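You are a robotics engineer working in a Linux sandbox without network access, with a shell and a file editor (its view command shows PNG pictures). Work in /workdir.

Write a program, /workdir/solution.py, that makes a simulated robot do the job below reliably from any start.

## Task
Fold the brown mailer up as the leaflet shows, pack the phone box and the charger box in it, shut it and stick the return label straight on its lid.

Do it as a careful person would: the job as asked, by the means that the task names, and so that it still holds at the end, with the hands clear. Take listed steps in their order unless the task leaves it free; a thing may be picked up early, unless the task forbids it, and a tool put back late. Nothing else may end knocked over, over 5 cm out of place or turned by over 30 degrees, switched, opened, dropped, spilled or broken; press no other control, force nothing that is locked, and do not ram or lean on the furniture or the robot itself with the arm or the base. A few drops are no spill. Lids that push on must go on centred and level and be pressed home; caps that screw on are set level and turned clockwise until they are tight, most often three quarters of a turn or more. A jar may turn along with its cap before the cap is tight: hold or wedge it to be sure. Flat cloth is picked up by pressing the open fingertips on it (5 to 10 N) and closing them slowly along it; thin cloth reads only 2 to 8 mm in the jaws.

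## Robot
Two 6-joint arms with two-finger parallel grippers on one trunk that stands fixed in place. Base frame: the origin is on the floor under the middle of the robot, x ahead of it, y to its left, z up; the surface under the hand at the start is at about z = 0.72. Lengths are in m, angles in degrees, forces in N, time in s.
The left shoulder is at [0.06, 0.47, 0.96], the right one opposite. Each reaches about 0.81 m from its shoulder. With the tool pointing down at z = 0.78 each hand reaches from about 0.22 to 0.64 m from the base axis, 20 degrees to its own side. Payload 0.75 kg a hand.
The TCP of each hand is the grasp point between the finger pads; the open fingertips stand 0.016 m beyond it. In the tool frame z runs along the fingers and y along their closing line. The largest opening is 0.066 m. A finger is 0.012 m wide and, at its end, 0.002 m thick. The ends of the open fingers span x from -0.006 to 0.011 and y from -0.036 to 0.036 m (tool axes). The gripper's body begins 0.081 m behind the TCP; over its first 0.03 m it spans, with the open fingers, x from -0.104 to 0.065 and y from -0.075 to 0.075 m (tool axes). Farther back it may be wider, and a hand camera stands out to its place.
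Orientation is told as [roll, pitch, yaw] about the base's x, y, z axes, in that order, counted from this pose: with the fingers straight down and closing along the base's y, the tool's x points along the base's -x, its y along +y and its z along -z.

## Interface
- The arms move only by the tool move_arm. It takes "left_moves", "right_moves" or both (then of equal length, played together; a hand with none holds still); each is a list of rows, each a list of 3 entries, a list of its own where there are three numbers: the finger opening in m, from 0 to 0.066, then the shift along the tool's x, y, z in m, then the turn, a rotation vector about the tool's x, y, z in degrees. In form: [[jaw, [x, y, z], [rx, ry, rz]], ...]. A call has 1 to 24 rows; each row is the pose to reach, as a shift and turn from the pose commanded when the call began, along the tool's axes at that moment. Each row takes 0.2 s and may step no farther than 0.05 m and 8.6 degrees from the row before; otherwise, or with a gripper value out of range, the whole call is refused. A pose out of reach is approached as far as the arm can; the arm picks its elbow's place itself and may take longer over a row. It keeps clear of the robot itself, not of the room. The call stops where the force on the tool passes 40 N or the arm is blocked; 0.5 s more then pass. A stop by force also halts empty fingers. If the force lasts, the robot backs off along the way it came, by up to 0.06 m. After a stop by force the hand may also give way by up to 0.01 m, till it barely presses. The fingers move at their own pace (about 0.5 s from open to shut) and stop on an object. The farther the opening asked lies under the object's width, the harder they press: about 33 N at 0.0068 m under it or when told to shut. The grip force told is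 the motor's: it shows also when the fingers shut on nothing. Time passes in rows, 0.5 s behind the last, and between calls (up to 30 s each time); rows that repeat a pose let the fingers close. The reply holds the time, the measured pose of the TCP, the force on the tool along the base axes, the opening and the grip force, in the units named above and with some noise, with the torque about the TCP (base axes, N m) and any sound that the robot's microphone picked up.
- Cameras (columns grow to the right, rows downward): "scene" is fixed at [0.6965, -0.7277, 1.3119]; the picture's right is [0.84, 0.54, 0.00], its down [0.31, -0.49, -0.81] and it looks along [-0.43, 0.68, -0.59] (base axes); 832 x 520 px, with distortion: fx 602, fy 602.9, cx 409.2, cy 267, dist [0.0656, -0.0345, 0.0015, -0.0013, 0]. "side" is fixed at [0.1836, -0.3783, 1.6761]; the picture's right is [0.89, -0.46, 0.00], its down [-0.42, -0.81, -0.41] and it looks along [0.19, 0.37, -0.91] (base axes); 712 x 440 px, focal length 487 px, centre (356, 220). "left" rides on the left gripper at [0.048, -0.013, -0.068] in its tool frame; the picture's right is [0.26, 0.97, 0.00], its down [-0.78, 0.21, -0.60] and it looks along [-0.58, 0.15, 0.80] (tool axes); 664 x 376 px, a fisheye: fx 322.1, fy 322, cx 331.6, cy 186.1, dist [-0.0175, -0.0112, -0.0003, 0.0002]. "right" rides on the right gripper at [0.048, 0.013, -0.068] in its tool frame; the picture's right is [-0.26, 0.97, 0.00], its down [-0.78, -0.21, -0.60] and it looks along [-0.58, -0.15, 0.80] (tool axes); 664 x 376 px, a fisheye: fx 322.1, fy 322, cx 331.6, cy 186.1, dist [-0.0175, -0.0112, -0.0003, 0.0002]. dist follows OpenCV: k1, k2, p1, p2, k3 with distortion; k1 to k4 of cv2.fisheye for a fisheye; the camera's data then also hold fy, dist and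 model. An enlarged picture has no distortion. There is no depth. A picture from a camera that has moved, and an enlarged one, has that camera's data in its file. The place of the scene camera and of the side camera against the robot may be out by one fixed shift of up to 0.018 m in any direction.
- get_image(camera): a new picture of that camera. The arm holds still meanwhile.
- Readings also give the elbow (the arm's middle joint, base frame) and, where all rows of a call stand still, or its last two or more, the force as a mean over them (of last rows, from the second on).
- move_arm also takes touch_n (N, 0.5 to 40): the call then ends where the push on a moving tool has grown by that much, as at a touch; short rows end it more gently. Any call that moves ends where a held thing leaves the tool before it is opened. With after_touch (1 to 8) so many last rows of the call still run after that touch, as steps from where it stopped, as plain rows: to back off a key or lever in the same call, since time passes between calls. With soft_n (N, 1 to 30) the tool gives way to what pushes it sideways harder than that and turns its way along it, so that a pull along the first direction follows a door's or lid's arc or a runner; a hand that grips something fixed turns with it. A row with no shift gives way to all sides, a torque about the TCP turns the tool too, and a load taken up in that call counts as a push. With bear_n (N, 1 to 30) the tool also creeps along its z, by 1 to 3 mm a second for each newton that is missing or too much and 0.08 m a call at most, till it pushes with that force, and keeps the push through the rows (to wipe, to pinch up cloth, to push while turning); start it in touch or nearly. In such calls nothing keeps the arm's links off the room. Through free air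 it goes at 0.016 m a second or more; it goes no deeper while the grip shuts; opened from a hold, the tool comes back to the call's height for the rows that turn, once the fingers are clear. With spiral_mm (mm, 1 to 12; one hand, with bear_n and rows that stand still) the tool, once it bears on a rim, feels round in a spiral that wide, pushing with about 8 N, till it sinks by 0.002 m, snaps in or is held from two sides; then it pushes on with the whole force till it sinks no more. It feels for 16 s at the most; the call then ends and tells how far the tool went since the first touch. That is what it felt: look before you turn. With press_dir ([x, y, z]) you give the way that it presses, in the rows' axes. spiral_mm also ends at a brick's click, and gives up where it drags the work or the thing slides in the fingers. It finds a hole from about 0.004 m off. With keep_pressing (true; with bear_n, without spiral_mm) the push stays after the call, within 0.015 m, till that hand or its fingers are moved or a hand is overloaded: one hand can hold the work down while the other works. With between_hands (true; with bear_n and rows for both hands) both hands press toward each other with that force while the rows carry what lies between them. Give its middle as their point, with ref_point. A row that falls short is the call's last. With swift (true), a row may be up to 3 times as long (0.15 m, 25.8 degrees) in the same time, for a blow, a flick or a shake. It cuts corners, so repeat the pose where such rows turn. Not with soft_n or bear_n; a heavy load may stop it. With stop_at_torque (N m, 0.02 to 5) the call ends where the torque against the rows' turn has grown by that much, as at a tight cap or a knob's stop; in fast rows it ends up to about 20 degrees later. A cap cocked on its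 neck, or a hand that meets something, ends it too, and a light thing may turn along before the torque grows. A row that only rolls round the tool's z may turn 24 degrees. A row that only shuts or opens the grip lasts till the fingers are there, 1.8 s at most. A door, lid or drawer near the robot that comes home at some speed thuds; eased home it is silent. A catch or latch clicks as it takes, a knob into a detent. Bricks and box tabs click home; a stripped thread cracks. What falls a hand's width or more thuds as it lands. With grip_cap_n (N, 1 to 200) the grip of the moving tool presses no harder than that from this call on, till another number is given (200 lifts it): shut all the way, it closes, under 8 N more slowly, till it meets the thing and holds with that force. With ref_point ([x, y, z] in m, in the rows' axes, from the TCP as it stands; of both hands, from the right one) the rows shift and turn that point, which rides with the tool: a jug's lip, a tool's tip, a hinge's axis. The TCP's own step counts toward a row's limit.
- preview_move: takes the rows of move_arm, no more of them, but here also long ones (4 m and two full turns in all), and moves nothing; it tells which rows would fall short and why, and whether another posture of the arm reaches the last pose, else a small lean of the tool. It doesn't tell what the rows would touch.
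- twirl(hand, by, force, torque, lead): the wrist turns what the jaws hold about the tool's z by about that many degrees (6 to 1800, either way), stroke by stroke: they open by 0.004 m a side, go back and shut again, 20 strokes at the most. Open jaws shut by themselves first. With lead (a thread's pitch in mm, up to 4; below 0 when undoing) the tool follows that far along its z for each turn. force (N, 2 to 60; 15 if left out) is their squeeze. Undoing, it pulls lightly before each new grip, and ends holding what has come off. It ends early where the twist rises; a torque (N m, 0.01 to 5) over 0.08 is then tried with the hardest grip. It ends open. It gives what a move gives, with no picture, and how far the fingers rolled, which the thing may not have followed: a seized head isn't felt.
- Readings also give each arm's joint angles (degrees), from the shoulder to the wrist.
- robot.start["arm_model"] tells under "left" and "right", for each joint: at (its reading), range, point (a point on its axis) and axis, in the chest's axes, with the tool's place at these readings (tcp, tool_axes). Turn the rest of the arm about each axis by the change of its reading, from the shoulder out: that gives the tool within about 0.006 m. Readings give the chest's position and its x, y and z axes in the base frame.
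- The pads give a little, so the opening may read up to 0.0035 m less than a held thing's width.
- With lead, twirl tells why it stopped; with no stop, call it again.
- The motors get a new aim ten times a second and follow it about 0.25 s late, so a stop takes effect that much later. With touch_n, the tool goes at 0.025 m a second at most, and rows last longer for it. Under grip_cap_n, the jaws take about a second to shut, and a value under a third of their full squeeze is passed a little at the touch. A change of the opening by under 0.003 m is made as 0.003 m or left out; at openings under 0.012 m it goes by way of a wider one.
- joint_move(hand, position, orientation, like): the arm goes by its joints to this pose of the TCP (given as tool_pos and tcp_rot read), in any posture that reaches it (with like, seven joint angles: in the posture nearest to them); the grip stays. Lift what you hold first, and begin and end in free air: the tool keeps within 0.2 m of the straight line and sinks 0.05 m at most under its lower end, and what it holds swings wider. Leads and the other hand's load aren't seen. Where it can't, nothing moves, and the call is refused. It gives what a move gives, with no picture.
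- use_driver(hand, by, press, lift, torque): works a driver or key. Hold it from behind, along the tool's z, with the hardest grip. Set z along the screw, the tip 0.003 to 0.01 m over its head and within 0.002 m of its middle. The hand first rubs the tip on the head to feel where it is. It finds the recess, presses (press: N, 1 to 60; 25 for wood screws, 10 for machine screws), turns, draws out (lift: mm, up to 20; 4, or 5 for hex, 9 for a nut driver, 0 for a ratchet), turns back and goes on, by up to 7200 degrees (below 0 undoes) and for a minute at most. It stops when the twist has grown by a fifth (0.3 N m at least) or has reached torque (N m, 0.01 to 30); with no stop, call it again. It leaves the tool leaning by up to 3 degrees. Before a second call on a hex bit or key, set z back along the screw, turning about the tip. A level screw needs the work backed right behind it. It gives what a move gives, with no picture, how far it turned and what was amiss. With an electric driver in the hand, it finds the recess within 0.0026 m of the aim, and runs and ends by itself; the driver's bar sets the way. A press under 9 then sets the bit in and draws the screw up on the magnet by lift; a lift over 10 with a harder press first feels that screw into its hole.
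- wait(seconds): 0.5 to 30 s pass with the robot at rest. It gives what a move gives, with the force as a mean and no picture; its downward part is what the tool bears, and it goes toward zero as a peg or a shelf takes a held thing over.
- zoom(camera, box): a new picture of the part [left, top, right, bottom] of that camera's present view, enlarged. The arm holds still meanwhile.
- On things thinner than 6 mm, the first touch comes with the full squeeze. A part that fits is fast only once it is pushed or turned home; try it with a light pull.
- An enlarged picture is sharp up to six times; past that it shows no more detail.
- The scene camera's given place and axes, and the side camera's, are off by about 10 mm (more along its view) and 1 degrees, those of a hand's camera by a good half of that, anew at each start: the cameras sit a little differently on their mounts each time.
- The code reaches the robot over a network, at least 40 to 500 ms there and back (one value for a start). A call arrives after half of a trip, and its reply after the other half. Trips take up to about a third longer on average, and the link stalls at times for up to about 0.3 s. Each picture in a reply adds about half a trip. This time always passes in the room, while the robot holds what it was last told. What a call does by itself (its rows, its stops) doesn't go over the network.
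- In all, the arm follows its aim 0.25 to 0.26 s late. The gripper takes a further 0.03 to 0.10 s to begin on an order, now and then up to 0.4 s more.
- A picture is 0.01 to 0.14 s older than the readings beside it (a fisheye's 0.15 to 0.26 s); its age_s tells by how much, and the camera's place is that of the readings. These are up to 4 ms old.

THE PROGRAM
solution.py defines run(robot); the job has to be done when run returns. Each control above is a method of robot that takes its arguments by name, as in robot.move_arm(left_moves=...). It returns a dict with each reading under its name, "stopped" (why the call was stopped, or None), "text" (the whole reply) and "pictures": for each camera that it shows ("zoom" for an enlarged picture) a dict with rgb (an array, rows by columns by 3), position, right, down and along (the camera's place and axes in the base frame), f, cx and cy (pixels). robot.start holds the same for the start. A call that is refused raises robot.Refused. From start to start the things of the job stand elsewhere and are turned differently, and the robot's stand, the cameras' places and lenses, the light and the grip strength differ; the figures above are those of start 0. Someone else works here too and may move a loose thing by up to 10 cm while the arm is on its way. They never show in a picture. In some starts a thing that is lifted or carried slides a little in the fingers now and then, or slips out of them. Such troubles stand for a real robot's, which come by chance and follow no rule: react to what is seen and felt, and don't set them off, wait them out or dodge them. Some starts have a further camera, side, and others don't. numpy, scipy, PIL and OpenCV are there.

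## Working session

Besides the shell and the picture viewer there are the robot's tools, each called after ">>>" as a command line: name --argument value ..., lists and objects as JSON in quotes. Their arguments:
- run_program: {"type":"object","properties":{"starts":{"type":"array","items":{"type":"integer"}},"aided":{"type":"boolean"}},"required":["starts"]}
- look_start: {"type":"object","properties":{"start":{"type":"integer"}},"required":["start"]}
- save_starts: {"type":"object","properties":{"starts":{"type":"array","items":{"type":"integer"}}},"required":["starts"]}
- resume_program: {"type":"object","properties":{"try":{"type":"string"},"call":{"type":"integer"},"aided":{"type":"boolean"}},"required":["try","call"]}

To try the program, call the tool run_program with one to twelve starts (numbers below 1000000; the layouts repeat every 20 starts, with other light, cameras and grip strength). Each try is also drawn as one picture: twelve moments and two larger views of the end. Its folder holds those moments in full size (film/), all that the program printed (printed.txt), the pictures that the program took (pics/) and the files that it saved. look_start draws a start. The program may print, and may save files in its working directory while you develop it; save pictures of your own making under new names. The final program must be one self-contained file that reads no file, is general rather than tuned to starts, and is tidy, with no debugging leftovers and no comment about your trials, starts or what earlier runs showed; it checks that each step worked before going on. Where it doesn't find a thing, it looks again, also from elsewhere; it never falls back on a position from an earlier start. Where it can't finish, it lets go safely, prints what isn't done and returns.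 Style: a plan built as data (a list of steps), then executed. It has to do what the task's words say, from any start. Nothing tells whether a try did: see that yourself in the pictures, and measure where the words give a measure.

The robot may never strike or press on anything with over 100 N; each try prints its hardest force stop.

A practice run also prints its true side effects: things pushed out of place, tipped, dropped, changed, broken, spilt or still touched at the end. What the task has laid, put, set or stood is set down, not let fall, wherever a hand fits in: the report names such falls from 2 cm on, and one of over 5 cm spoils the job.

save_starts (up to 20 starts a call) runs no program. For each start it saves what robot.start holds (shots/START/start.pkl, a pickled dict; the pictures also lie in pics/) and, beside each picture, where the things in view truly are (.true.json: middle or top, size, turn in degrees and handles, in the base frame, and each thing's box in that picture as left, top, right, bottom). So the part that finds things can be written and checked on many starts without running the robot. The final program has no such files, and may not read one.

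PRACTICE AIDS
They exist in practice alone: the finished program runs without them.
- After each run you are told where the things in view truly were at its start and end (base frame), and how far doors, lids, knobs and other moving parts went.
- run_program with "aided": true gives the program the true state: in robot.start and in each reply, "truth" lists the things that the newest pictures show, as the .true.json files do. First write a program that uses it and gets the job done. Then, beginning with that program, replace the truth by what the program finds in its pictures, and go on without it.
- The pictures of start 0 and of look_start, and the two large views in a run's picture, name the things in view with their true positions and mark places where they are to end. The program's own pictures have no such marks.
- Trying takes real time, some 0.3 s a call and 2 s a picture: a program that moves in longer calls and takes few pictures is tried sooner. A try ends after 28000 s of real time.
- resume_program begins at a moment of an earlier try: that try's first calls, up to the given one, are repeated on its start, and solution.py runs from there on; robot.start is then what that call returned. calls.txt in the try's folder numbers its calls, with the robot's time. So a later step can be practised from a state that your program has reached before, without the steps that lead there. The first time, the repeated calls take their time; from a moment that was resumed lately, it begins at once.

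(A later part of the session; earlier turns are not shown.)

View /workdir/pics/t.png

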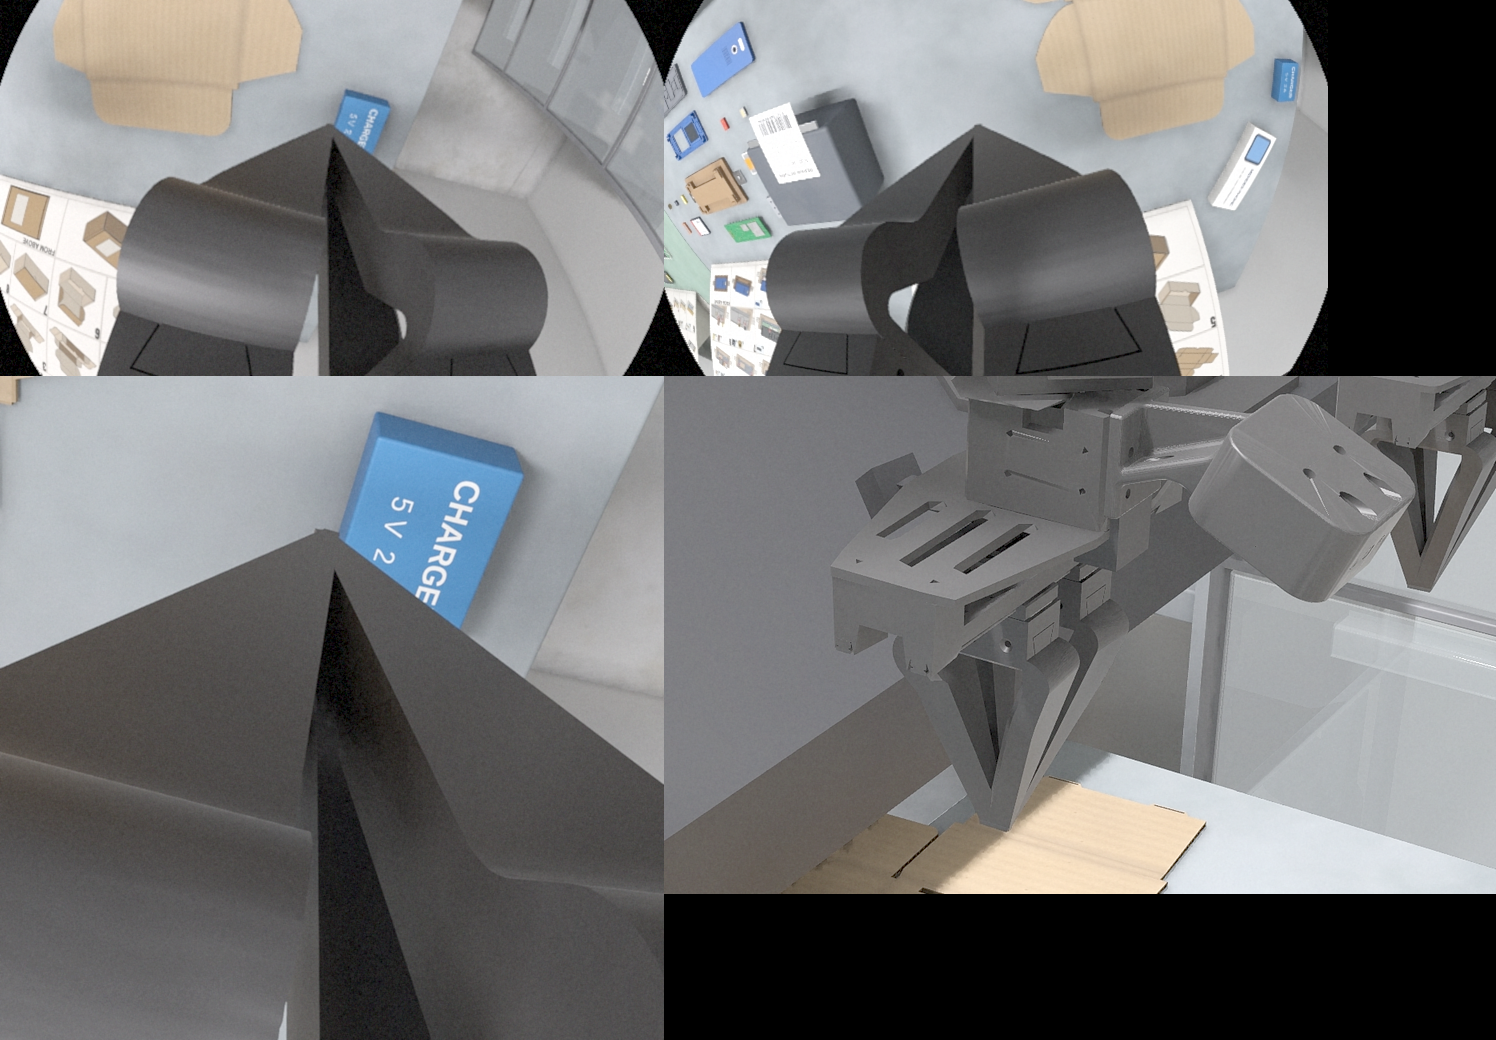

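```bash
cd /workdir; cat > geo.py <<'E'
import json,glob,numpy as np,collections
acc=collections.defaultdict(list); poses={}
for s in range(20):
    T={}
    for f in glob.glob(f'shots/{s}/pics/*.true.json'):
        for t in json.load(open(f))['things']: T[t['name']]=t
    m=T['brown mailer']; c=np.array(m['centre'][:2]); a=np.radians(m['yaw']+90)
    # refine yaw from left/right pairs
    num=[];
    for n,t in T.items():
        if 'left' in n and n.replace('left','right') in T and 'mailer' in n:
            for k in('centre','pivot'):
                d=np.array(t[k][:2])-np.array(T[n.replace('left','right')][k][:2]); num.append(d*np.linalg.norm(d))
    if num: d=np.sum(num,0); a=np.arctan2(d[1],d[0])-np.pi/2
    poses[s]=(c[0],c[1],a)
    R=np.array([[np.cos(a),np.sin(a)],[-np.sin(a),np.cos(a)]])
    for n,t in T.items():
        if 'pivot' in t:
            for k in('centre','pivot','handles'):
                if k in t:
                    p=np.array(t[k]).reshape(-1,3)[0]; q=R@(p[:2]-c)
                    if 'right' in n: q[1]*=-1
                    acc[n.replace('brown mailer ','').replace('left ','').replace('right ',''),k].append(q)
for k in sorted(acc): print(k,len(acc[k]),np.round(np.mean(acc[k],0)*1000,1),np.round(np.std(acc[k],0)*1000,1))
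json.dump(poses,open('poses.json','w'))
E
python3 geo.py
cat > solution.py <<'E'
import numpy as np
def run(robot):
    robot.move_arm(left_moves=[[0.066,[0,0.04*i,-0.01*i],[0,0,0]] for i in range(1,6)],right_moves=[[0.066,[0,-0.04*i,-0.01*i],[0,0,0]] for i in range(1,6)])
    c=robot.start['pictures']['side']
    d=np.array([0.385,-0.04,0.722])-c['position']; u=c['cx']+c['f']*(d@c['right'])/(d@c['along']); v=c['cy']+c['f']*(d@c['down'])/(d@c['along'])
    robot.get_image(camera='side')
    for i in(-1,0,1):
        for j in(-1,0,1):
            robot.zoom(camera='side',box=[int(u+i*85-55),int(v+j*85-55),int(u+i*85+55),int(v+j*85+55)])
E
```

```text
('back ear', 'centre') 37 [ 84.7 119.9] [0.4 0.5]
('back ear', 'handles') 37 [ 80.9 139.4] [0.4 0.4]
('back ear', 'pivot') 37 [86.7 94.8] [0.4 0.3]
('back wall', 'centre') 15 [86.1 -0.1] [0.3 0.3]
('back wall', 'pivot') 15 [56.6 -0.1] [0.4 0.4]
('front ear', 'centre') 18 [-84.7 119.9] [0.4 0.4]
('front ear', 'handles') 18 [-80.8 139.5] [0.5 0.3]
('front ear', 'pivot') 18 [-86.9  94.9] [0.4 0.5]
('front wall', 'centre') 10 [-85.6   0.3] [0.4 0.4]
('front wall', 'pivot') 10 [-56.5   0.2] [0.5 0.3]
('inner wall', 'centre') 31 [  0.  193.2] [0.5 0.4]
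('inner wall', 'handles') 31 [1.000e-01 2.144e+02] [0.3 0.4]
('inner wall', 'pivot') 31 [  0.  164.1] [0.3 0.4]
('lid', 'centre') 9 [1.703e+02 1.000e-01] [0.4 0.4]
('lid', 'pivot') 9 [ 1.153e+02 -1.000e-01] [0.3 0.4]
('lid wing', 'centre') 23 [171.2 108.6] [0.4 0.5]
('lid wing', 'handles') 23 [182.9 129.1] [0.4 0.5]
('lid wing', 'pivot') 23 [168.8  87.1] [0.4 0.5]
('outer wall', 'centre') 34 [ -0.  128.1] [0.5 0.4]
('outer wall', 'pivot') 34 [-0.  98.2] [0.3 0.4]
('tuck flap', 'centre') 2 [251.6   0.4] [0.2 0.4]
('tuck flap', 'handles') 2 [269.7   0.4] [0.  0.3]
('tuck flap', 'pivot') 2 [225.1   0.5] [0.2 0.6]
('wall top', 'centre') 35 [ -0.  160.9] [0.4 0.5]
('wall top', 'pivot') 35 [  0.  157.3] [0.4 0.4]
```

>>> run_program --starts '[19]'

```text
start 19: the program ran to its end; ended at 5 s after 11 calls; force stops 0; side effects: none; picture: runs/005_start19/film.png
truly, at the start (base frame, m): brown mailer middle [0.336, -0.048, 0.721], turned -86.0 degrees; phone box middle [0.507, 0.196, 0.729], turned 116.0 degrees; brown mailer inside top [0.34, -0.048, 0.723], turned -86.0 degrees; charger box middle [0.275, 0.219, 0.729], turned -125.0 degrees; return label middle [0.404, -0.301, 0.795], turned -118.0 degrees; brown mailer right outer wall middle [0.345, -0.176, 0.721], turned to -0.0 degrees (shut 90.0, open 0.0); brown mailer right front ear middle [0.26, -0.173, 0.721], turned to -0.0 degrees (shut 90.0, open 0.0); brown mailer right wall top middle [0.347, -0.209, 0.721], turned to 0.0 degrees (shut 90.0, open 0.0); brown mailer front wall middle [0.251, -0.054, 0.721], turned to 0.0 degrees (shut 90.0, open 0.0); brown mailer right back ear middle [0.429, -0.162, 0.721], turned to 0.0 degrees (shut 90.0, open 0.0); brown mailer back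 wall middle [0.422, -0.043, 0.721], turned to -0.0 degrees (shut 90.0, open 0.0); brown mailer left wall top middle [0.326, 0.112, 0.721], turned to 0.0 degrees (shut 90.0, open 0.0); brown mailer left outer wall middle [0.328, 0.08, 0.721], turned to -0.0 degrees (shut 90.0, open 0.0); brown mailer left inner wall middle [0.324, 0.145, 0.721], turned to 0.0 degrees (shut 90.0, open 0.0); brown mailer right inner wall middle [0.349, -0.241, 0.721], turned to 0.0 degrees (shut 90.0, open 0.0); brown mailer left back ear middle [0.413, 0.077, 0.721], turned to 0.0 degrees (shut 90.0, open 0.0)
truly, at the end (base frame, m): brown mailer middle [0.336, -0.048, 0.721], turned -86.0 degrees; phone box middle [0.507, 0.196, 0.729], turned 116.0 degrees; brown mailer inside top [0.34, -0.048, 0.723], turned -86.0 degrees; charger box middle [0.275, 0.219, 0.729], turned -125.0 degrees; return label middle [0.404, -0.301, 0.795], turned -118.0 degrees; label feeder middle [0.442, -0.321, 0.757], turned -118.0 degrees; brown mailer right inner wall middle [0.349, -0.241, 0.721], turned to 0.0 degrees (shut 90.0, open 0.0); brown mailer right wall top middle [0.347, -0.209, 0.721], turned to 0.0 degrees (shut 90.0, open 0.0); brown mailer right outer wall middle [0.345, -0.176, 0.721], turned to -0.0 degrees (shut 90.0, open 0.0); silver charging socket middle [0.305, -0.455, 0.722], turned -90.0 degrees; brown mailer right front ear middle [0.26, -0.173, 0.721], turned to -0.0 degrees (shut 90.0, open 0.0); white display middle [0.375, -0.48, 0.722], turned -90.0 degrees; brown mailer right back ear middle [0.429, -0.162, 0.721], turned to 0.0 degrees (shut 90.0, open 0.0); blue battery cover middle [0.225, -0.46, 0.724], turned -90.0 degrees; red earpiece middle [0.305, -0.505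, 0.722], turned -90.0 degrees; grey keypad middle [0.455, -0.48, 0.723], turned -90.0 degrees
truly, parts that move: brown mailer right outer wall turns from 90 (shut) to 0 (open) degrees: -0 at the start, -0 to -0 on the way, -0 at the end; brown mailer right front ear turns from 90 (shut) to 0 (open) degrees: -0 at the start, -0 to -0 on the way, -0 at the end; brown mailer right wall top turns from 90 (shut) to 0 (open) degrees: 0 at the start, 0 to 0 on the way, 0 at the end; brown mailer front wall turns from 90 (shut) to 0 (open) degrees: 0 at the start, 0 to 0 on the way, 0 at the end; brown mailer right back ear turns from 90 (shut) to 0 (open) degrees: 0 at the start, 0 to 0 on the way, 0 at the end; brown mailer back wall turns from 90 (shut) to 0 (open) degrees: -0 at the start, -0 to -0 on the way, -0 at the end; brown mailer left wall top turns from 90 (shut) to 0 (open) degrees: 0 at the start, 0 to 0 on the way, 0 at the end; brown mailer left outer wall turns from 90 (shut) to 0 (open) degrees: -0 at the start, -0 to -0 on the way, -0 at the end
```

```bash
cd /workdir; cat > top.py <<'E'
import cv2,numpy as np,json,glob
from scipy.optimize import least_squares
from scipy.spatial.transform import Rotation as Rot
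D='runs/005_start19/pics/'
x0,y0,a=json.load(open('poses.json'))['19']
S=4.0 # px/mm
U=np.arange(-130,300,1/S);V=np.arange(-240,240,1/S)
uu,vv=np.meshgrid(U[::-1],V[::-1],indexing='ij')
P=np.stack([x0+(np.cos(a)*uu-np.sin(a)*vv)/1e3,y0+(np.sin(a)*uu+np.cos(a)*vv)/1e3,np.full_like(uu,0.7228)],-1).astype(np.float32)
out=np.zeros(uu.shape+(3,),np.uint8); best=np.full(uu.shape,1e9)
for f in sorted(glob.glob(D+'*zoom.json')):
    c=json.load(open(f)); im=cv2.imread(f[:-4]+'png'); h,w=im.shape[:2]
    d=P-np.float32(c['position']); z=d@np.float32(c['along'])
    u=(d@np.float32(c['right'])/z*c['f']+c['cx']).astype(np.float32); v=(d@np.float32(c['down'])/z*c['f']+c['cy']).astype(np.float32)
    wv=cv2.remap(im,u,v,cv2.INTER_CUBIC); dd=np.maximum(abs(u-w/2)/w*2,abs(v-h/2)/h*2)
    m=(dd<1)&(dd<best); out[m]=wv[m]; best[m]=dd[m]
cv2.imwrite('pics/top.png',out)
E
python3 top.py
```

```text
(no output)
```

View /workdir/pics/top.png

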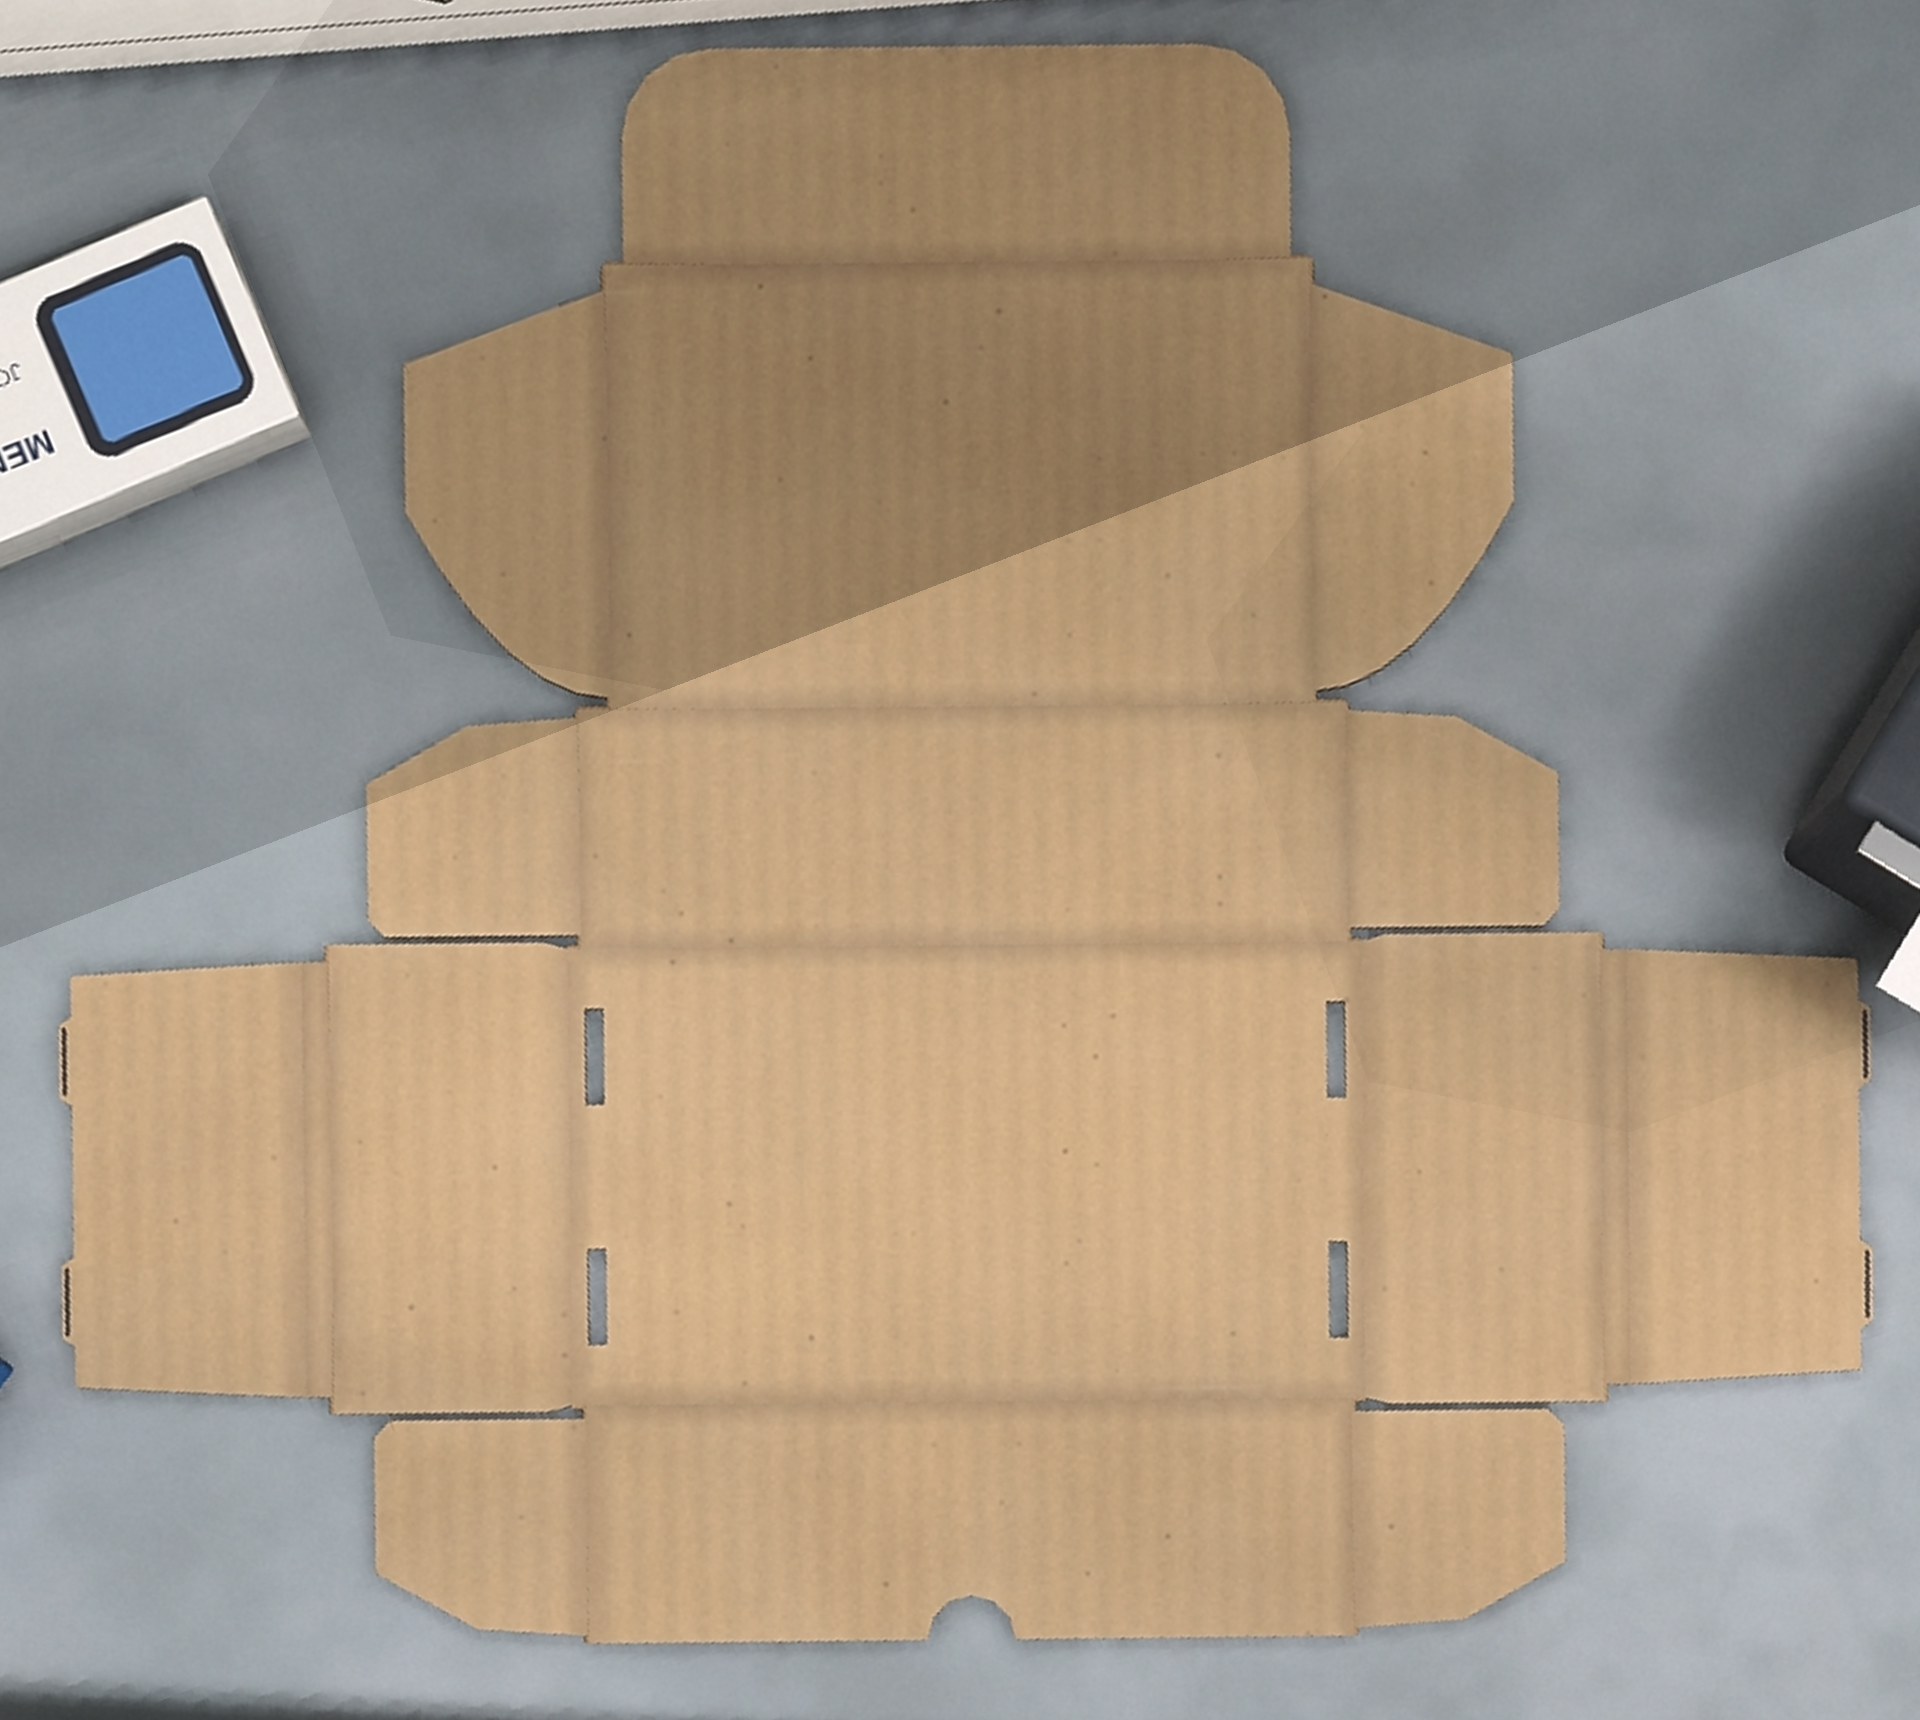

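```bash
mkdir -p /workdir/dev; cd /workdir/dev; cat > base.py <<'E'
import numpy as np, cv2, pickle, time
from scipy.spatial.transform import Rotation as Rot
from scipy.optimize import least_squares
np.set_printoptions(precision=4,suppress=True,linewidth=160)
R0=np.diag([-1.,1,-1]); TABLE=0.72
def unit(v): v=np.asarray(v,float); return v/np.linalg.norm(v)
def rot(v): return Rot.from_rotvec(v).as_matrix()
def logr(R): return Rot.from_matrix(R).as_rotvec()
def Rz(a): return rot([0,0,np.radians(a)])
def pose(p,R=np.eye(3)):
    T=np.eye(4); T[:3,:3]=R; T[:3,3]=p; return T
def inv(T): return pose(-T[:3,:3].T@T[:3,3],T[:3,:3].T)
def app(T,P): return np.asarray(P)@T[:3,:3].T+T[:3,3]
def read_pose(r,h): return pose(r[h+'_tool_pos'],Rot.from_euler('xyz',r[h+'_tcp_rot'],degrees=True).as_matrix()@R0)
def aim(az,tilt,roll=0):
    "tool leaning by tilt so that it points toward azimuth az; roll 0: tool -x toward az"
    return Rz(az)@rot([0,-np.radians(tilt),0])@R0@Rz(roll)
TIP=np.array([0.0025,0,0.016])
def at_tip(p,R,off=TIP): return pose(np.asarray(p)-R@off,R)
class Kin:
    def __init__(s,m,chest=(0,0,0.96)):
        k=[0,1,3,4,5,6]
        s.q0=np.radians(np.array(m['at'])[k]); s.lim=np.radians(np.array(m['range'])[k])
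        s.pt=np.array(m['point'])[k]+chest; s.ax=np.array([unit(m['axis'][i]) for i in k])
        s.T0=pose(np.array(m['tcp'])+chest,Rot.from_matrix(np.array(m['tool_axes']).T).as_matrix())
    def fk(s,q,full=False):
        T=np.eye(4); P=[];A=[]
        for i in range(6):
            P.append(app(T,s.pt[i])); A.append(T[:3,:3]@s.ax[i])
            R=rot(s.ax[i]*(q[i]-s.q0[i])); T=T@pose(s.pt[i]-R@s.pt[i],R)
        T=T@s.T0
        return (T,np.array(P),np.array(A)) if full else T
    def jac(s,q):
        T,P,A=s.fk(q,True); return T,np.vstack([np.cross(A,T[:3,3]-P).T,A.T])
    def ik(s,T,q):
        q=np.array(q,float)
        for _ in range(60):
            C,J=s.jac(q); e=np.r_[T[:3,3]-C[:3,3],logr(T[:3,:3]@C[:3,:3].T)]
            if np.abs(e).max()<1e-5: break
            d=np.linalg.solve(J.T@J+1e-5*np.eye(6),J.T@e); q=np.clip(q+d*min(1,0.4/np.abs(d).max()),s.lim[:,0],s.lim[:,1])
        return q,np.linalg.norm(e[:3])+0.1*np.linalg.norm(e[3:])
def project(c,P,T=None):
    "pixels of base-frame points; T: camera pose (columns right, down, along)"
    if T is None: T=cam_pose(c)
    d=(np.asarray(P)-T[:3,3])@T[:3,:3]; k=c.get('dist')
    if c.get('model')=='fisheye':
        r=np.hypot(d[...,0],d[...,1])+1e-12; t=np.arctan2(r,d[...,2]); t2=t*t
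        g=t*(1+t2*(k[0]+t2*(k[1]+t2*(k[2]+t2*k[3]))))/r; x=d[...,0]*g; y=d[...,1]*g
    else:
        z=np.maximum(d[...,2],1e-4); x=d[...,0]/z; y=d[...,1]/z
        if k is not None:
            r2=np.minimum(x*x+y*y,1.5); g=1+r2*(k[0]+r2*(k[1]+r2*k[4]))
            x,y=x*g+2*k[2]*x*y+k[3]*(r2+2*x*x),y*g+k[2]*(r2+2*y*y)+2*k[3]*x*y
    return np.stack([x*c['f']+c['cx'],y*c.get('fy',c['f'])+c['cy']],-1)
def cam_pose(c): return pose(c['position'],Rot.from_matrix(np.array([c['right'],c['down'],c['along']]).T).as_matrix())
class Hand: pass
class Bot:
    def __init__(s,robot):
        s.r=robot; s.log=[]; s.h={}; s.truth={}
        for n in('left','right'):
            h=s.h[n]=Hand(); h.name=n
        r=robot.start if 'left_tool_pos' in robot.start else robot.wait(seconds=0.5)
        s.take(r)
        for n,h in s.h.items(): h.cmd=h.T.copy(); h.jaw=0.066 if h.width>0.06 else h.width if h.grip<5 else 0
    def take(s,r,tag=''):
        if 'left_tool_pos' in r:
            for n,h in s.h.items():
                h.T=read_pose(r,n); h.F=np.array(r.get(n+'_mean force',r[n+'_contact_force'])); h.width=r[n+'_gripper_width']; h.grip=r[n+'_grasp_force']
                h.q=np.radians(np.array(r[n+'_joint angles'])[[0,1,3,4,5,6]])
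            s.last=r
        for t in r.get('truth',[]): s.truth[t['name'].replace('brown mailer ','')]=t
        s.now={t['name'].replace('brown mailer ',''):t for t in r.get('truth',[])}
        return r
    def move(s,left=None,right=None,step=0.03,turn=7,hold=0,**kw):
        "left/right: pose, or list of pose | (pose,jaw)"
        ways={}
        for n,w in(('left',left),('right',right)):
            if w is None: continue
            if not isinstance(w,list): w=[w]
            j=s.h[n].jaw; out=[(s.h[n].cmd,j)]
            for x in w:
                if isinstance(x,tuple): x,j=x
                out.append((out[-1][0] if x is None else x,j))
            ways[n]=out
        m=max(len(w) for w in ways.values()); rows={n:[] for n in ways}
        for w in ways.values(): w+= [w[-1]]*(m-len(w))
        for i in range(1,m):
            k=1
            for w in ways.values():
                A,B=w[i-1][0],w[i][0]
                k=max(k,np.linalg.norm(B[:3,3]-A[:3,3])/step,np.degrees(np.linalg.norm(logr(A[:3,:3].T@B[:3,:3])))/turn)
            k=int(np.ceil(k-1e-6))
            for n,w in ways.items():
                A,B=w[i-1][0],w[i][0]; v=logr(A[:3,:3].T@B[:3,:3])
                for t in np.arange(1,k+1)/k: rows[n].append((pose(A[:3,3]+t*(B[:3,3]-A[:3,3]),A[:3,:3]@rot(v*t)),w[i-1][1]+t*(w[i][1]-w[i-1][1])))
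        for n in rows: rows[n]+=[rows[n][-1]]*hold
        N=len(next(iter(rows.values())))
        for a in range(0,N,24):
            arg={}
            for n in rows:
                Ci=inv(s.h[n].cmd); arg[n+'_moves']=[[float(np.clip(j,0,0.066)),(Ci@T)[:3,3].tolist(),np.degrees(logr((Ci@T)[:3,:3])).tolist()] for T,j in rows[n][a:a+24]]
            r=s.take(s.r.move_arm(**arg,**kw))
            for n in rows: s.h[n].cmd,s.h[n].jaw=rows[n][a:a+24][-1]
            odd=[l for l in r['text'].split('\n') if not l.startswith(('left_','right_','time','chest')) and 'joints allow' not in l]
            if odd: print('  !',r['time'],odd)
            if r['stopped'] or 'bear_n' in kw or any('short' in l for l in odd):
                for n in rows: s.h[n].cmd=s.h[n].T.copy()
                if r['stopped']: return r
        return r
    def settle(s,n,T,tol=0.001,it=4):
        h=s.h[n]
        for _ in range(it):
            e=T[:3,3]-h.T[:3,3]; w=logr(T[:3,:3]@h.T[:3,:3].T)
            if np.linalg.norm(e)<tol: break
            s.move(**{n:pose(h.cmd[:3,3]+e,rot(w)@h.cmd[:3,:3])},hold=1)
    def pic(s,cam,box=None,tag=''):
        r=s.take(s.r.get_image(camera=cam) if box is None else s.r.zoom(camera=cam,box=[int(x) for x in box]))
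        c=next(iter(r['pictures'].values()))
        s.log.append(dict(cam=cam,tag=tag,c=c,truth=r.get('truth'),**{n:dict(T=h.T.copy(),q=h.q,F=h.F,width=h.width,cmd=h.cmd.copy()) for n,h in s.h.items()}))
        return c
    def save(s): pickle.dump(s.log,open('log.pkl','wb'))
E
cat > mk.sh <<'E'
#!/bin/bash
cd /workdir/dev; cat "$@" > ../solution.py; python3 -m py_compile ../solution.py
E
chmod +x mk.sh
cat > e1.py <<'E'
def run(robot):
    b=Bot(robot); K={n:Kin(robot.start['arm_model'][n]) for n in b.h}
    sc=robot.start['pictures']['scene']
    def zoom_at(p,r):
        u=project(sc,p); k=r*sc['f']/np.linalg.norm(p-sc['position']); return [u[0]-k*1.6,u[1]-k,u[0]+k*1.6,u[1]+k]
    rng=np.random.default_rng(0)
    park={n:pose([0.33,0.3*g,1.0],R0) for n,g in(('left',1),('right',-1))}
    b.move(**park)
    for n,g in(('left',1),('right',-1)):
        for i,(p,az,tilt,roll) in enumerate([((0.27,0.05,0.88),0,0,0),((0.33,0.05,0.84),0,-15,0),((0.33,0.15,0.84),-45,0,0),((0.33,0.2,0.84),-90,0,0),((0.35,0.1,0.8),-90,0,0),((0.35,0.05,0.8),-90,25,0),((0.35,0.05,0.8),-90,25,60),((0.35,0.0,0.8),-90,45,90),((0.35,0.0,0.8),-70,45,130),((0.33,0.0,0.8),-50,40,170),((0.3,0.0,0.8),-50,20,90),((0.3,0.0,0.8),-50,20,0),((0.3,0.0,0.8),-50,20,-60),((0.42,0.1,0.82),-60,20,-90),((0.42,0.15,0.82),-120,10,0),((0.28,0.05,0.78),-30,0,0),((0.28,0.05,0.92),-30,0,0)]):
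            T=at_tip([p[0],p[1]*g-0.03,p[2]],aim(az*g,tilt,roll*g))
            q,e=K[n].ik(T,b.h[n].q)
            if e>1e-3: print('skip',n,i); continue
            b.move(**{n:T},hold=2,step=0.04,turn=8); h=b.h[n]
            print(n,i,np.round((h.T[:3,3]-T[:3,3])*1e3,1),np.round(np.degrees(logr(h.T[:3,:3]@T[:3,:3].T)),1),h.F)
            b.pic(n,tag='cal')
        b.move(**{n:park[n]})
    # gripper shape
    p=np.array([0.36,-0.25,0.93]); d=unit(p+[0,0,0.05]-sc['position'])
    az=np.degrees(np.arctan2(d[1],d[0])); el=np.degrees(np.arcsin(-d[2]))
    for roll,jaw in((0,0.066),(0,0),(-90,0),(-90,0.066)):
        b.move(right=(at_tip(p,aim(az,-el,roll)),jaw),hold=4)
        T=b.h['right'].T
        b.pic('scene',zoom_at(app(T,[0,0,-0.09]),0.13),'shape'); b.pic('scene',zoom_at(app(T,[0,0,-0.02]),0.055),'shape')
    b.save()
E
./mk.sh base.py e1.py
```

```text
(no output)
```

>>> run_program --starts '[19]' --aided true

```text
start 19: the program ran to its end; ended at 112 s after 75 calls; force stops 0; side effects: none; picture: runs/006_start19/film.png
truly, at the start (base frame, m): brown mailer middle [0.336, -0.048, 0.721], turned -86.0 degrees; phone box middle [0.507, 0.196, 0.729], turned 116.0 degrees; brown mailer inside top [0.34, -0.048, 0.723], turned -86.0 degrees; charger box middle [0.275, 0.219, 0.729], turned -125.0 degrees; return label middle [0.404, -0.301, 0.795], turned -118.0 degrees; brown mailer right outer wall middle [0.345, -0.176, 0.721], turned to -0.0 degrees (shut 90.0, open 0.0); brown mailer right front ear middle [0.26, -0.173, 0.721], turned to -0.0 degrees (shut 90.0, open 0.0); brown mailer right wall top middle [0.347, -0.209, 0.721], turned to 0.0 degrees (shut 90.0, open 0.0); brown mailer front wall middle [0.251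, -0.054, 0.721], turned to 0.0 degrees (shut 90.0, open 0.0); brown mailer right back ear middle [0.429, -0.162, 0.721], turned to 0.0 degrees (shut 90.0, open 0.0); brown mailer back wall middle [0.422, -0.043, 0.721], turned to -0.0 degrees (shut 90.0, open 0.0); brown mailer left wall top middle [0.326, 0.112, 0.721], turned to 0.0 degrees (shut 90.0, open 0.0); brown mailer left outer wall middle [0.328, 0.08, 0.721], turned to -0.0 degrees (shut 90.0, open 0.0); brown mailer left inner wall middle [0.324, 0.145, 0.721], turned to 0.0 degrees (shut 90.0, open 0.0); brown mailer right inner wall middle [0.349, -0.241, 0.721], turned to 0.0 degrees (shut 90.0, open 0.0); brown mailer left back ear middle [0.413, 0.077, 0.721], turned to 0.0 degrees (shut 90.0, open 0.0)
truly, at the end (base frame, m): brown mailer middle [0.336, -0.048, 0.721], turned -86.0 degrees; phone box middle [0.507, 0.196, 0.729], turned 116.0 degrees; brown mailer inside top [0.34, -0.048, 0.723], turned -86.0 degrees; charger box middle [0.275, 0.219, 0.729], turned -125.0 degrees; return label middle [0.404, -0.301, 0.795], turned -118.0 degrees; brown mailer right inner wall middle [0.349, -0.241, 0.721], turned to 0.0 degrees (shut 90.0, open 0.0); label feeder middle [0.442, -0.321, 0.757], turned -118.0 degrees; brown mailer right wall top middle [0.347, -0.209, 0.721], turned to 0.0 degrees (shut 90.0, open 0.0); brown mailer right outer wall middle [0.345, -0.176, 0.721], turned to -0.0 degrees (shut 90.0, open 0.0); brown mailer right back ear middle [0.429, -0.162, 0.721], turned to 0.0 degrees (shut 90.0, open 0.0); brown mailer right front ear middle [0.26, -0.173, 0.721], turned to -0.0 degrees (shut 90.0, open 0.0); brown mailer right lid wing middle [0.514, -0.145, 0.721], turned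 to 0.0 degrees (shut 90.0, open 0.0); brown mailer back wall middle [0.422, -0.043, 0.721], turned to -0.0 degrees (shut 90.0, open 0.0); brown mailer front wall middle [0.251, -0.054, 0.721], turned to 0.0 degrees (shut 90.0, open 0.0); silver charging socket middle [0.305, -0.455, 0.722], turned -90.0 degrees; brown mailer left inner wall middle [0.324, 0.145, 0.721], turned to 0.0 degrees (shut 90.0, open 0.0)
truly, parts that move: brown mailer right outer wall turns from 90 (shut) to 0 (open) degrees: -0 at the start, -0 to -0 on the way, -0 at the end; brown mailer right front ear turns from 90 (shut) to 0 (open) degrees: -0 at the start, -0 to -0 on the way, -0 at the end; brown mailer right wall top turns from 90 (shut) to 0 (open) degrees: 0 at the start, 0 to 0 on the way, 0 at the end; brown mailer front wall turns from 90 (shut) to 0 (open) degrees: 0 at the start, 0 to 0 on the way, 0 at the end; brown mailer right back ear turns from 90 (shut) to 0 (open) degrees: 0 at the start, 0 to 0 on the way, 0 at the end; brown mailer back wall turns from 90 (shut) to 0 (open) degrees: -0 at the start, -0 to -0 on the way, -0 at the end; brown mailer left wall top turns from 90 (shut) to 0 (open) degrees: 0 at the start, 0 to 0 on the way, 0 at the end; brown mailer left outer wall turns from 90 (shut) to 0 (open) degrees: -0 at the start, -0 to -0 on the way, -0 at the end
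left 0 [-1.9  2.6 -2.2] [ 0.2 -0.  -0.1] [-2.41  5.42 -0.49]
left 1 [1.9 4.4 1.3] [ 0.1 -0.4  0.4] [-4.04  5.93 -0.01]
left 2 [-1.6 -2.9 -4.4] [0.6 0.6 0.1] [ 3.41 -5.01 -1.65]
left 3 [-1.9 -2.6 -4.5] [ 0.1  0.5 -0.1] [ 3.39 -4.44 -1.82]
left 4 [-1.9  1.3  2.7] [-0.2  0.2 -0.2] [-2.79  4.42  0.57]
left 5 [-3.8 -0.1 -6.9] [ 0.8  0.4 -0.2] [ 3.34 -5.57 -2.58]
left 6 [-1.5 -0.7 -6.5] [ 0.4  0.4 -0.2] [ 2.68 -4.42 -2.42]
skip left 7
skip left 8
left 9 [3.5 0.6 0.8] [ 0.1 -0.2  0.1] [ 1.1  -2.29 -0.42]
left 10 [-1.6  0.8  2.5] [ 0.5 -0.3 -0.9] [-2.13  5.7   1.38]
left 11 [-1.8  0.4  1.6] [ 0.5 -0.2 -0.6] [-2.28  5.19  1.  ]
left 12 [-0.6 -1.3  0.8] [ 0.1 -0.4 -0.2] [ 1.23 -2.97  0.15]
left 13 [ -3.    0.1 -13.5] [1.2 1.3 0.3] [ 1.27 -1.34 -2.74]
left 14 [ 0.1 -0.2  1.8] [0.  0.4 0.5] [-4.55  4.16  0.78]
left 15 [1.1 2.2 0.7] [-0.1 -0.2 -0.3] [-1.92  4.45  1.12]
left 16 [ -1.    3.7 -11.9] [ 1.2  0.5 -0.3] [ 0.21 -0.63 -2.43]
right 0 [ 2.3 -2.7  3.3] [ 0.1 -0.1 -0.1] [-1.8  -3.42  0.33]
right 1 [ 0.3 -3.   1.7] [-0.  -0.3 -0.1] [-3.49 -4.4   0.33]
right 2 [-1.7  3.5 -3.1] [-0.1  0.3 -0.2] [ 3.01  4.07 -1.01]
right 3 [-1.9  3.5 -2.8] [ 0.   0.3 -0.1] [ 2.35  2.61 -1.7 ]
right 4 [-0.8 -0.8  0.9] [ 0.1  0.1 -0.1] [-2.5  -3.75  0.62]
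right 5 [-2.6  0.5 -5.5] [-0.6  0.4 -0. ] [ 3.29  4.01 -2.33]
right 6 [-1.9  0.5 -4.7] [-0.4  0.4  0.1] [ 2.31  2.61 -2.  ]
skip right 7
skip right 8
right 9 [4.1 3.3 5.3] [ 0.4 -0.5 -0. ] [ 0.21 -0.29  0.96]
right 10 [-1.5  0.6  1.4] [-0.2 -0.5  0.6] [-1.66 -2.85  0.89]
right 11 [-2.8  0.5  1.2] [-0.2 -0.2  0.6] [-1.5  -2.14  0.36]
right 12 [-0.5  2.5  1.7] [-0.  -0.2  0.3] [0.46 1.56 0.09]
right 13 [-7.1 -0.  -9.4] [-0.4  0.8 -0.1] [-0.57 -0.46 -2.65]
right 14 [-1.2 -1.6  1.9] [ 0.2  0.4 -0.6] [-4.35 -3.38  0.91]
right 15 [ 3.2 -1.3  2. ] [-0.2 -0.1  0.2] [-2.16 -4.44  1.04]
right 16 [-1.7 -4.  -5.5] [-1.2  0.5 -0.1] [ 0.41  0.21 -2.5 ]
```

```bash
cd /workdir/dev; cat > util.py <<'E'
import glob,pickle,cv2,numpy as np,sys
def rundir(k=None):
    ds=sorted(glob.glob('/workdir/runs/*'))
    return ds[-1] if k is None else [d for d in ds if int(d.split('/')[-1].split('_')[0])==k][0]
def load(k=None): return pickle.load(open(glob.glob(rundir(k)+'/**/log.pkl',recursive=True)[0],'rb'))
def sheet(ims,cols,w,name='t',gamma=0.75,labels=None):
    h=int(w*max(i.shape[0]/i.shape[1] for i in ims)); out=np.zeros((h*((len(ims)+cols-1)//cols),w*cols,3),np.uint8)
    for i,im in enumerate(ims):
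        im=cv2.resize(im,(w,int(w*im.shape[0]/im.shape[1])),interpolation=cv2.INTER_AREA); im=np.ascontiguousarray((255*(im/255.)**gamma).astype(np.uint8)[...,::-1])
        cv2.putText(im,str(labels[i] if labels else i),(4,18),0,0.55,(0,255,255),2)
        out[i//cols*h:i//cols*h+im.shape[0],i%cols*w:i%cols*w+w]=im[:h]
    cv2.imwrite(f'/workdir/pics/{name}.png',out)
if __name__=='__main__':
    L=load(int(sys.argv[1]) if int(sys.argv[1])>0 else None); sel=eval(sys.argv[4]) if len(sys.argv)>4 else range(len(L))
    sel=[i for i in sel if i<len(L)]
    sheet([L[i]['c']['rgb'] for i in sel],int(sys.argv[2]),int(sys.argv[3]),labels=[f"{i} {L[i]['tag']}" for i in sel]); print(len(L))
E
python3 -c "
from util import *
L=load(); sheet([l['c']['rgb'] for l in L if l['tag']=='shape'],2,700,'t',0.55); sheet([l['c']['rgb'] for l in L if l['cam']=='left'],4,380,'u')"
```

```text
(no output)
```

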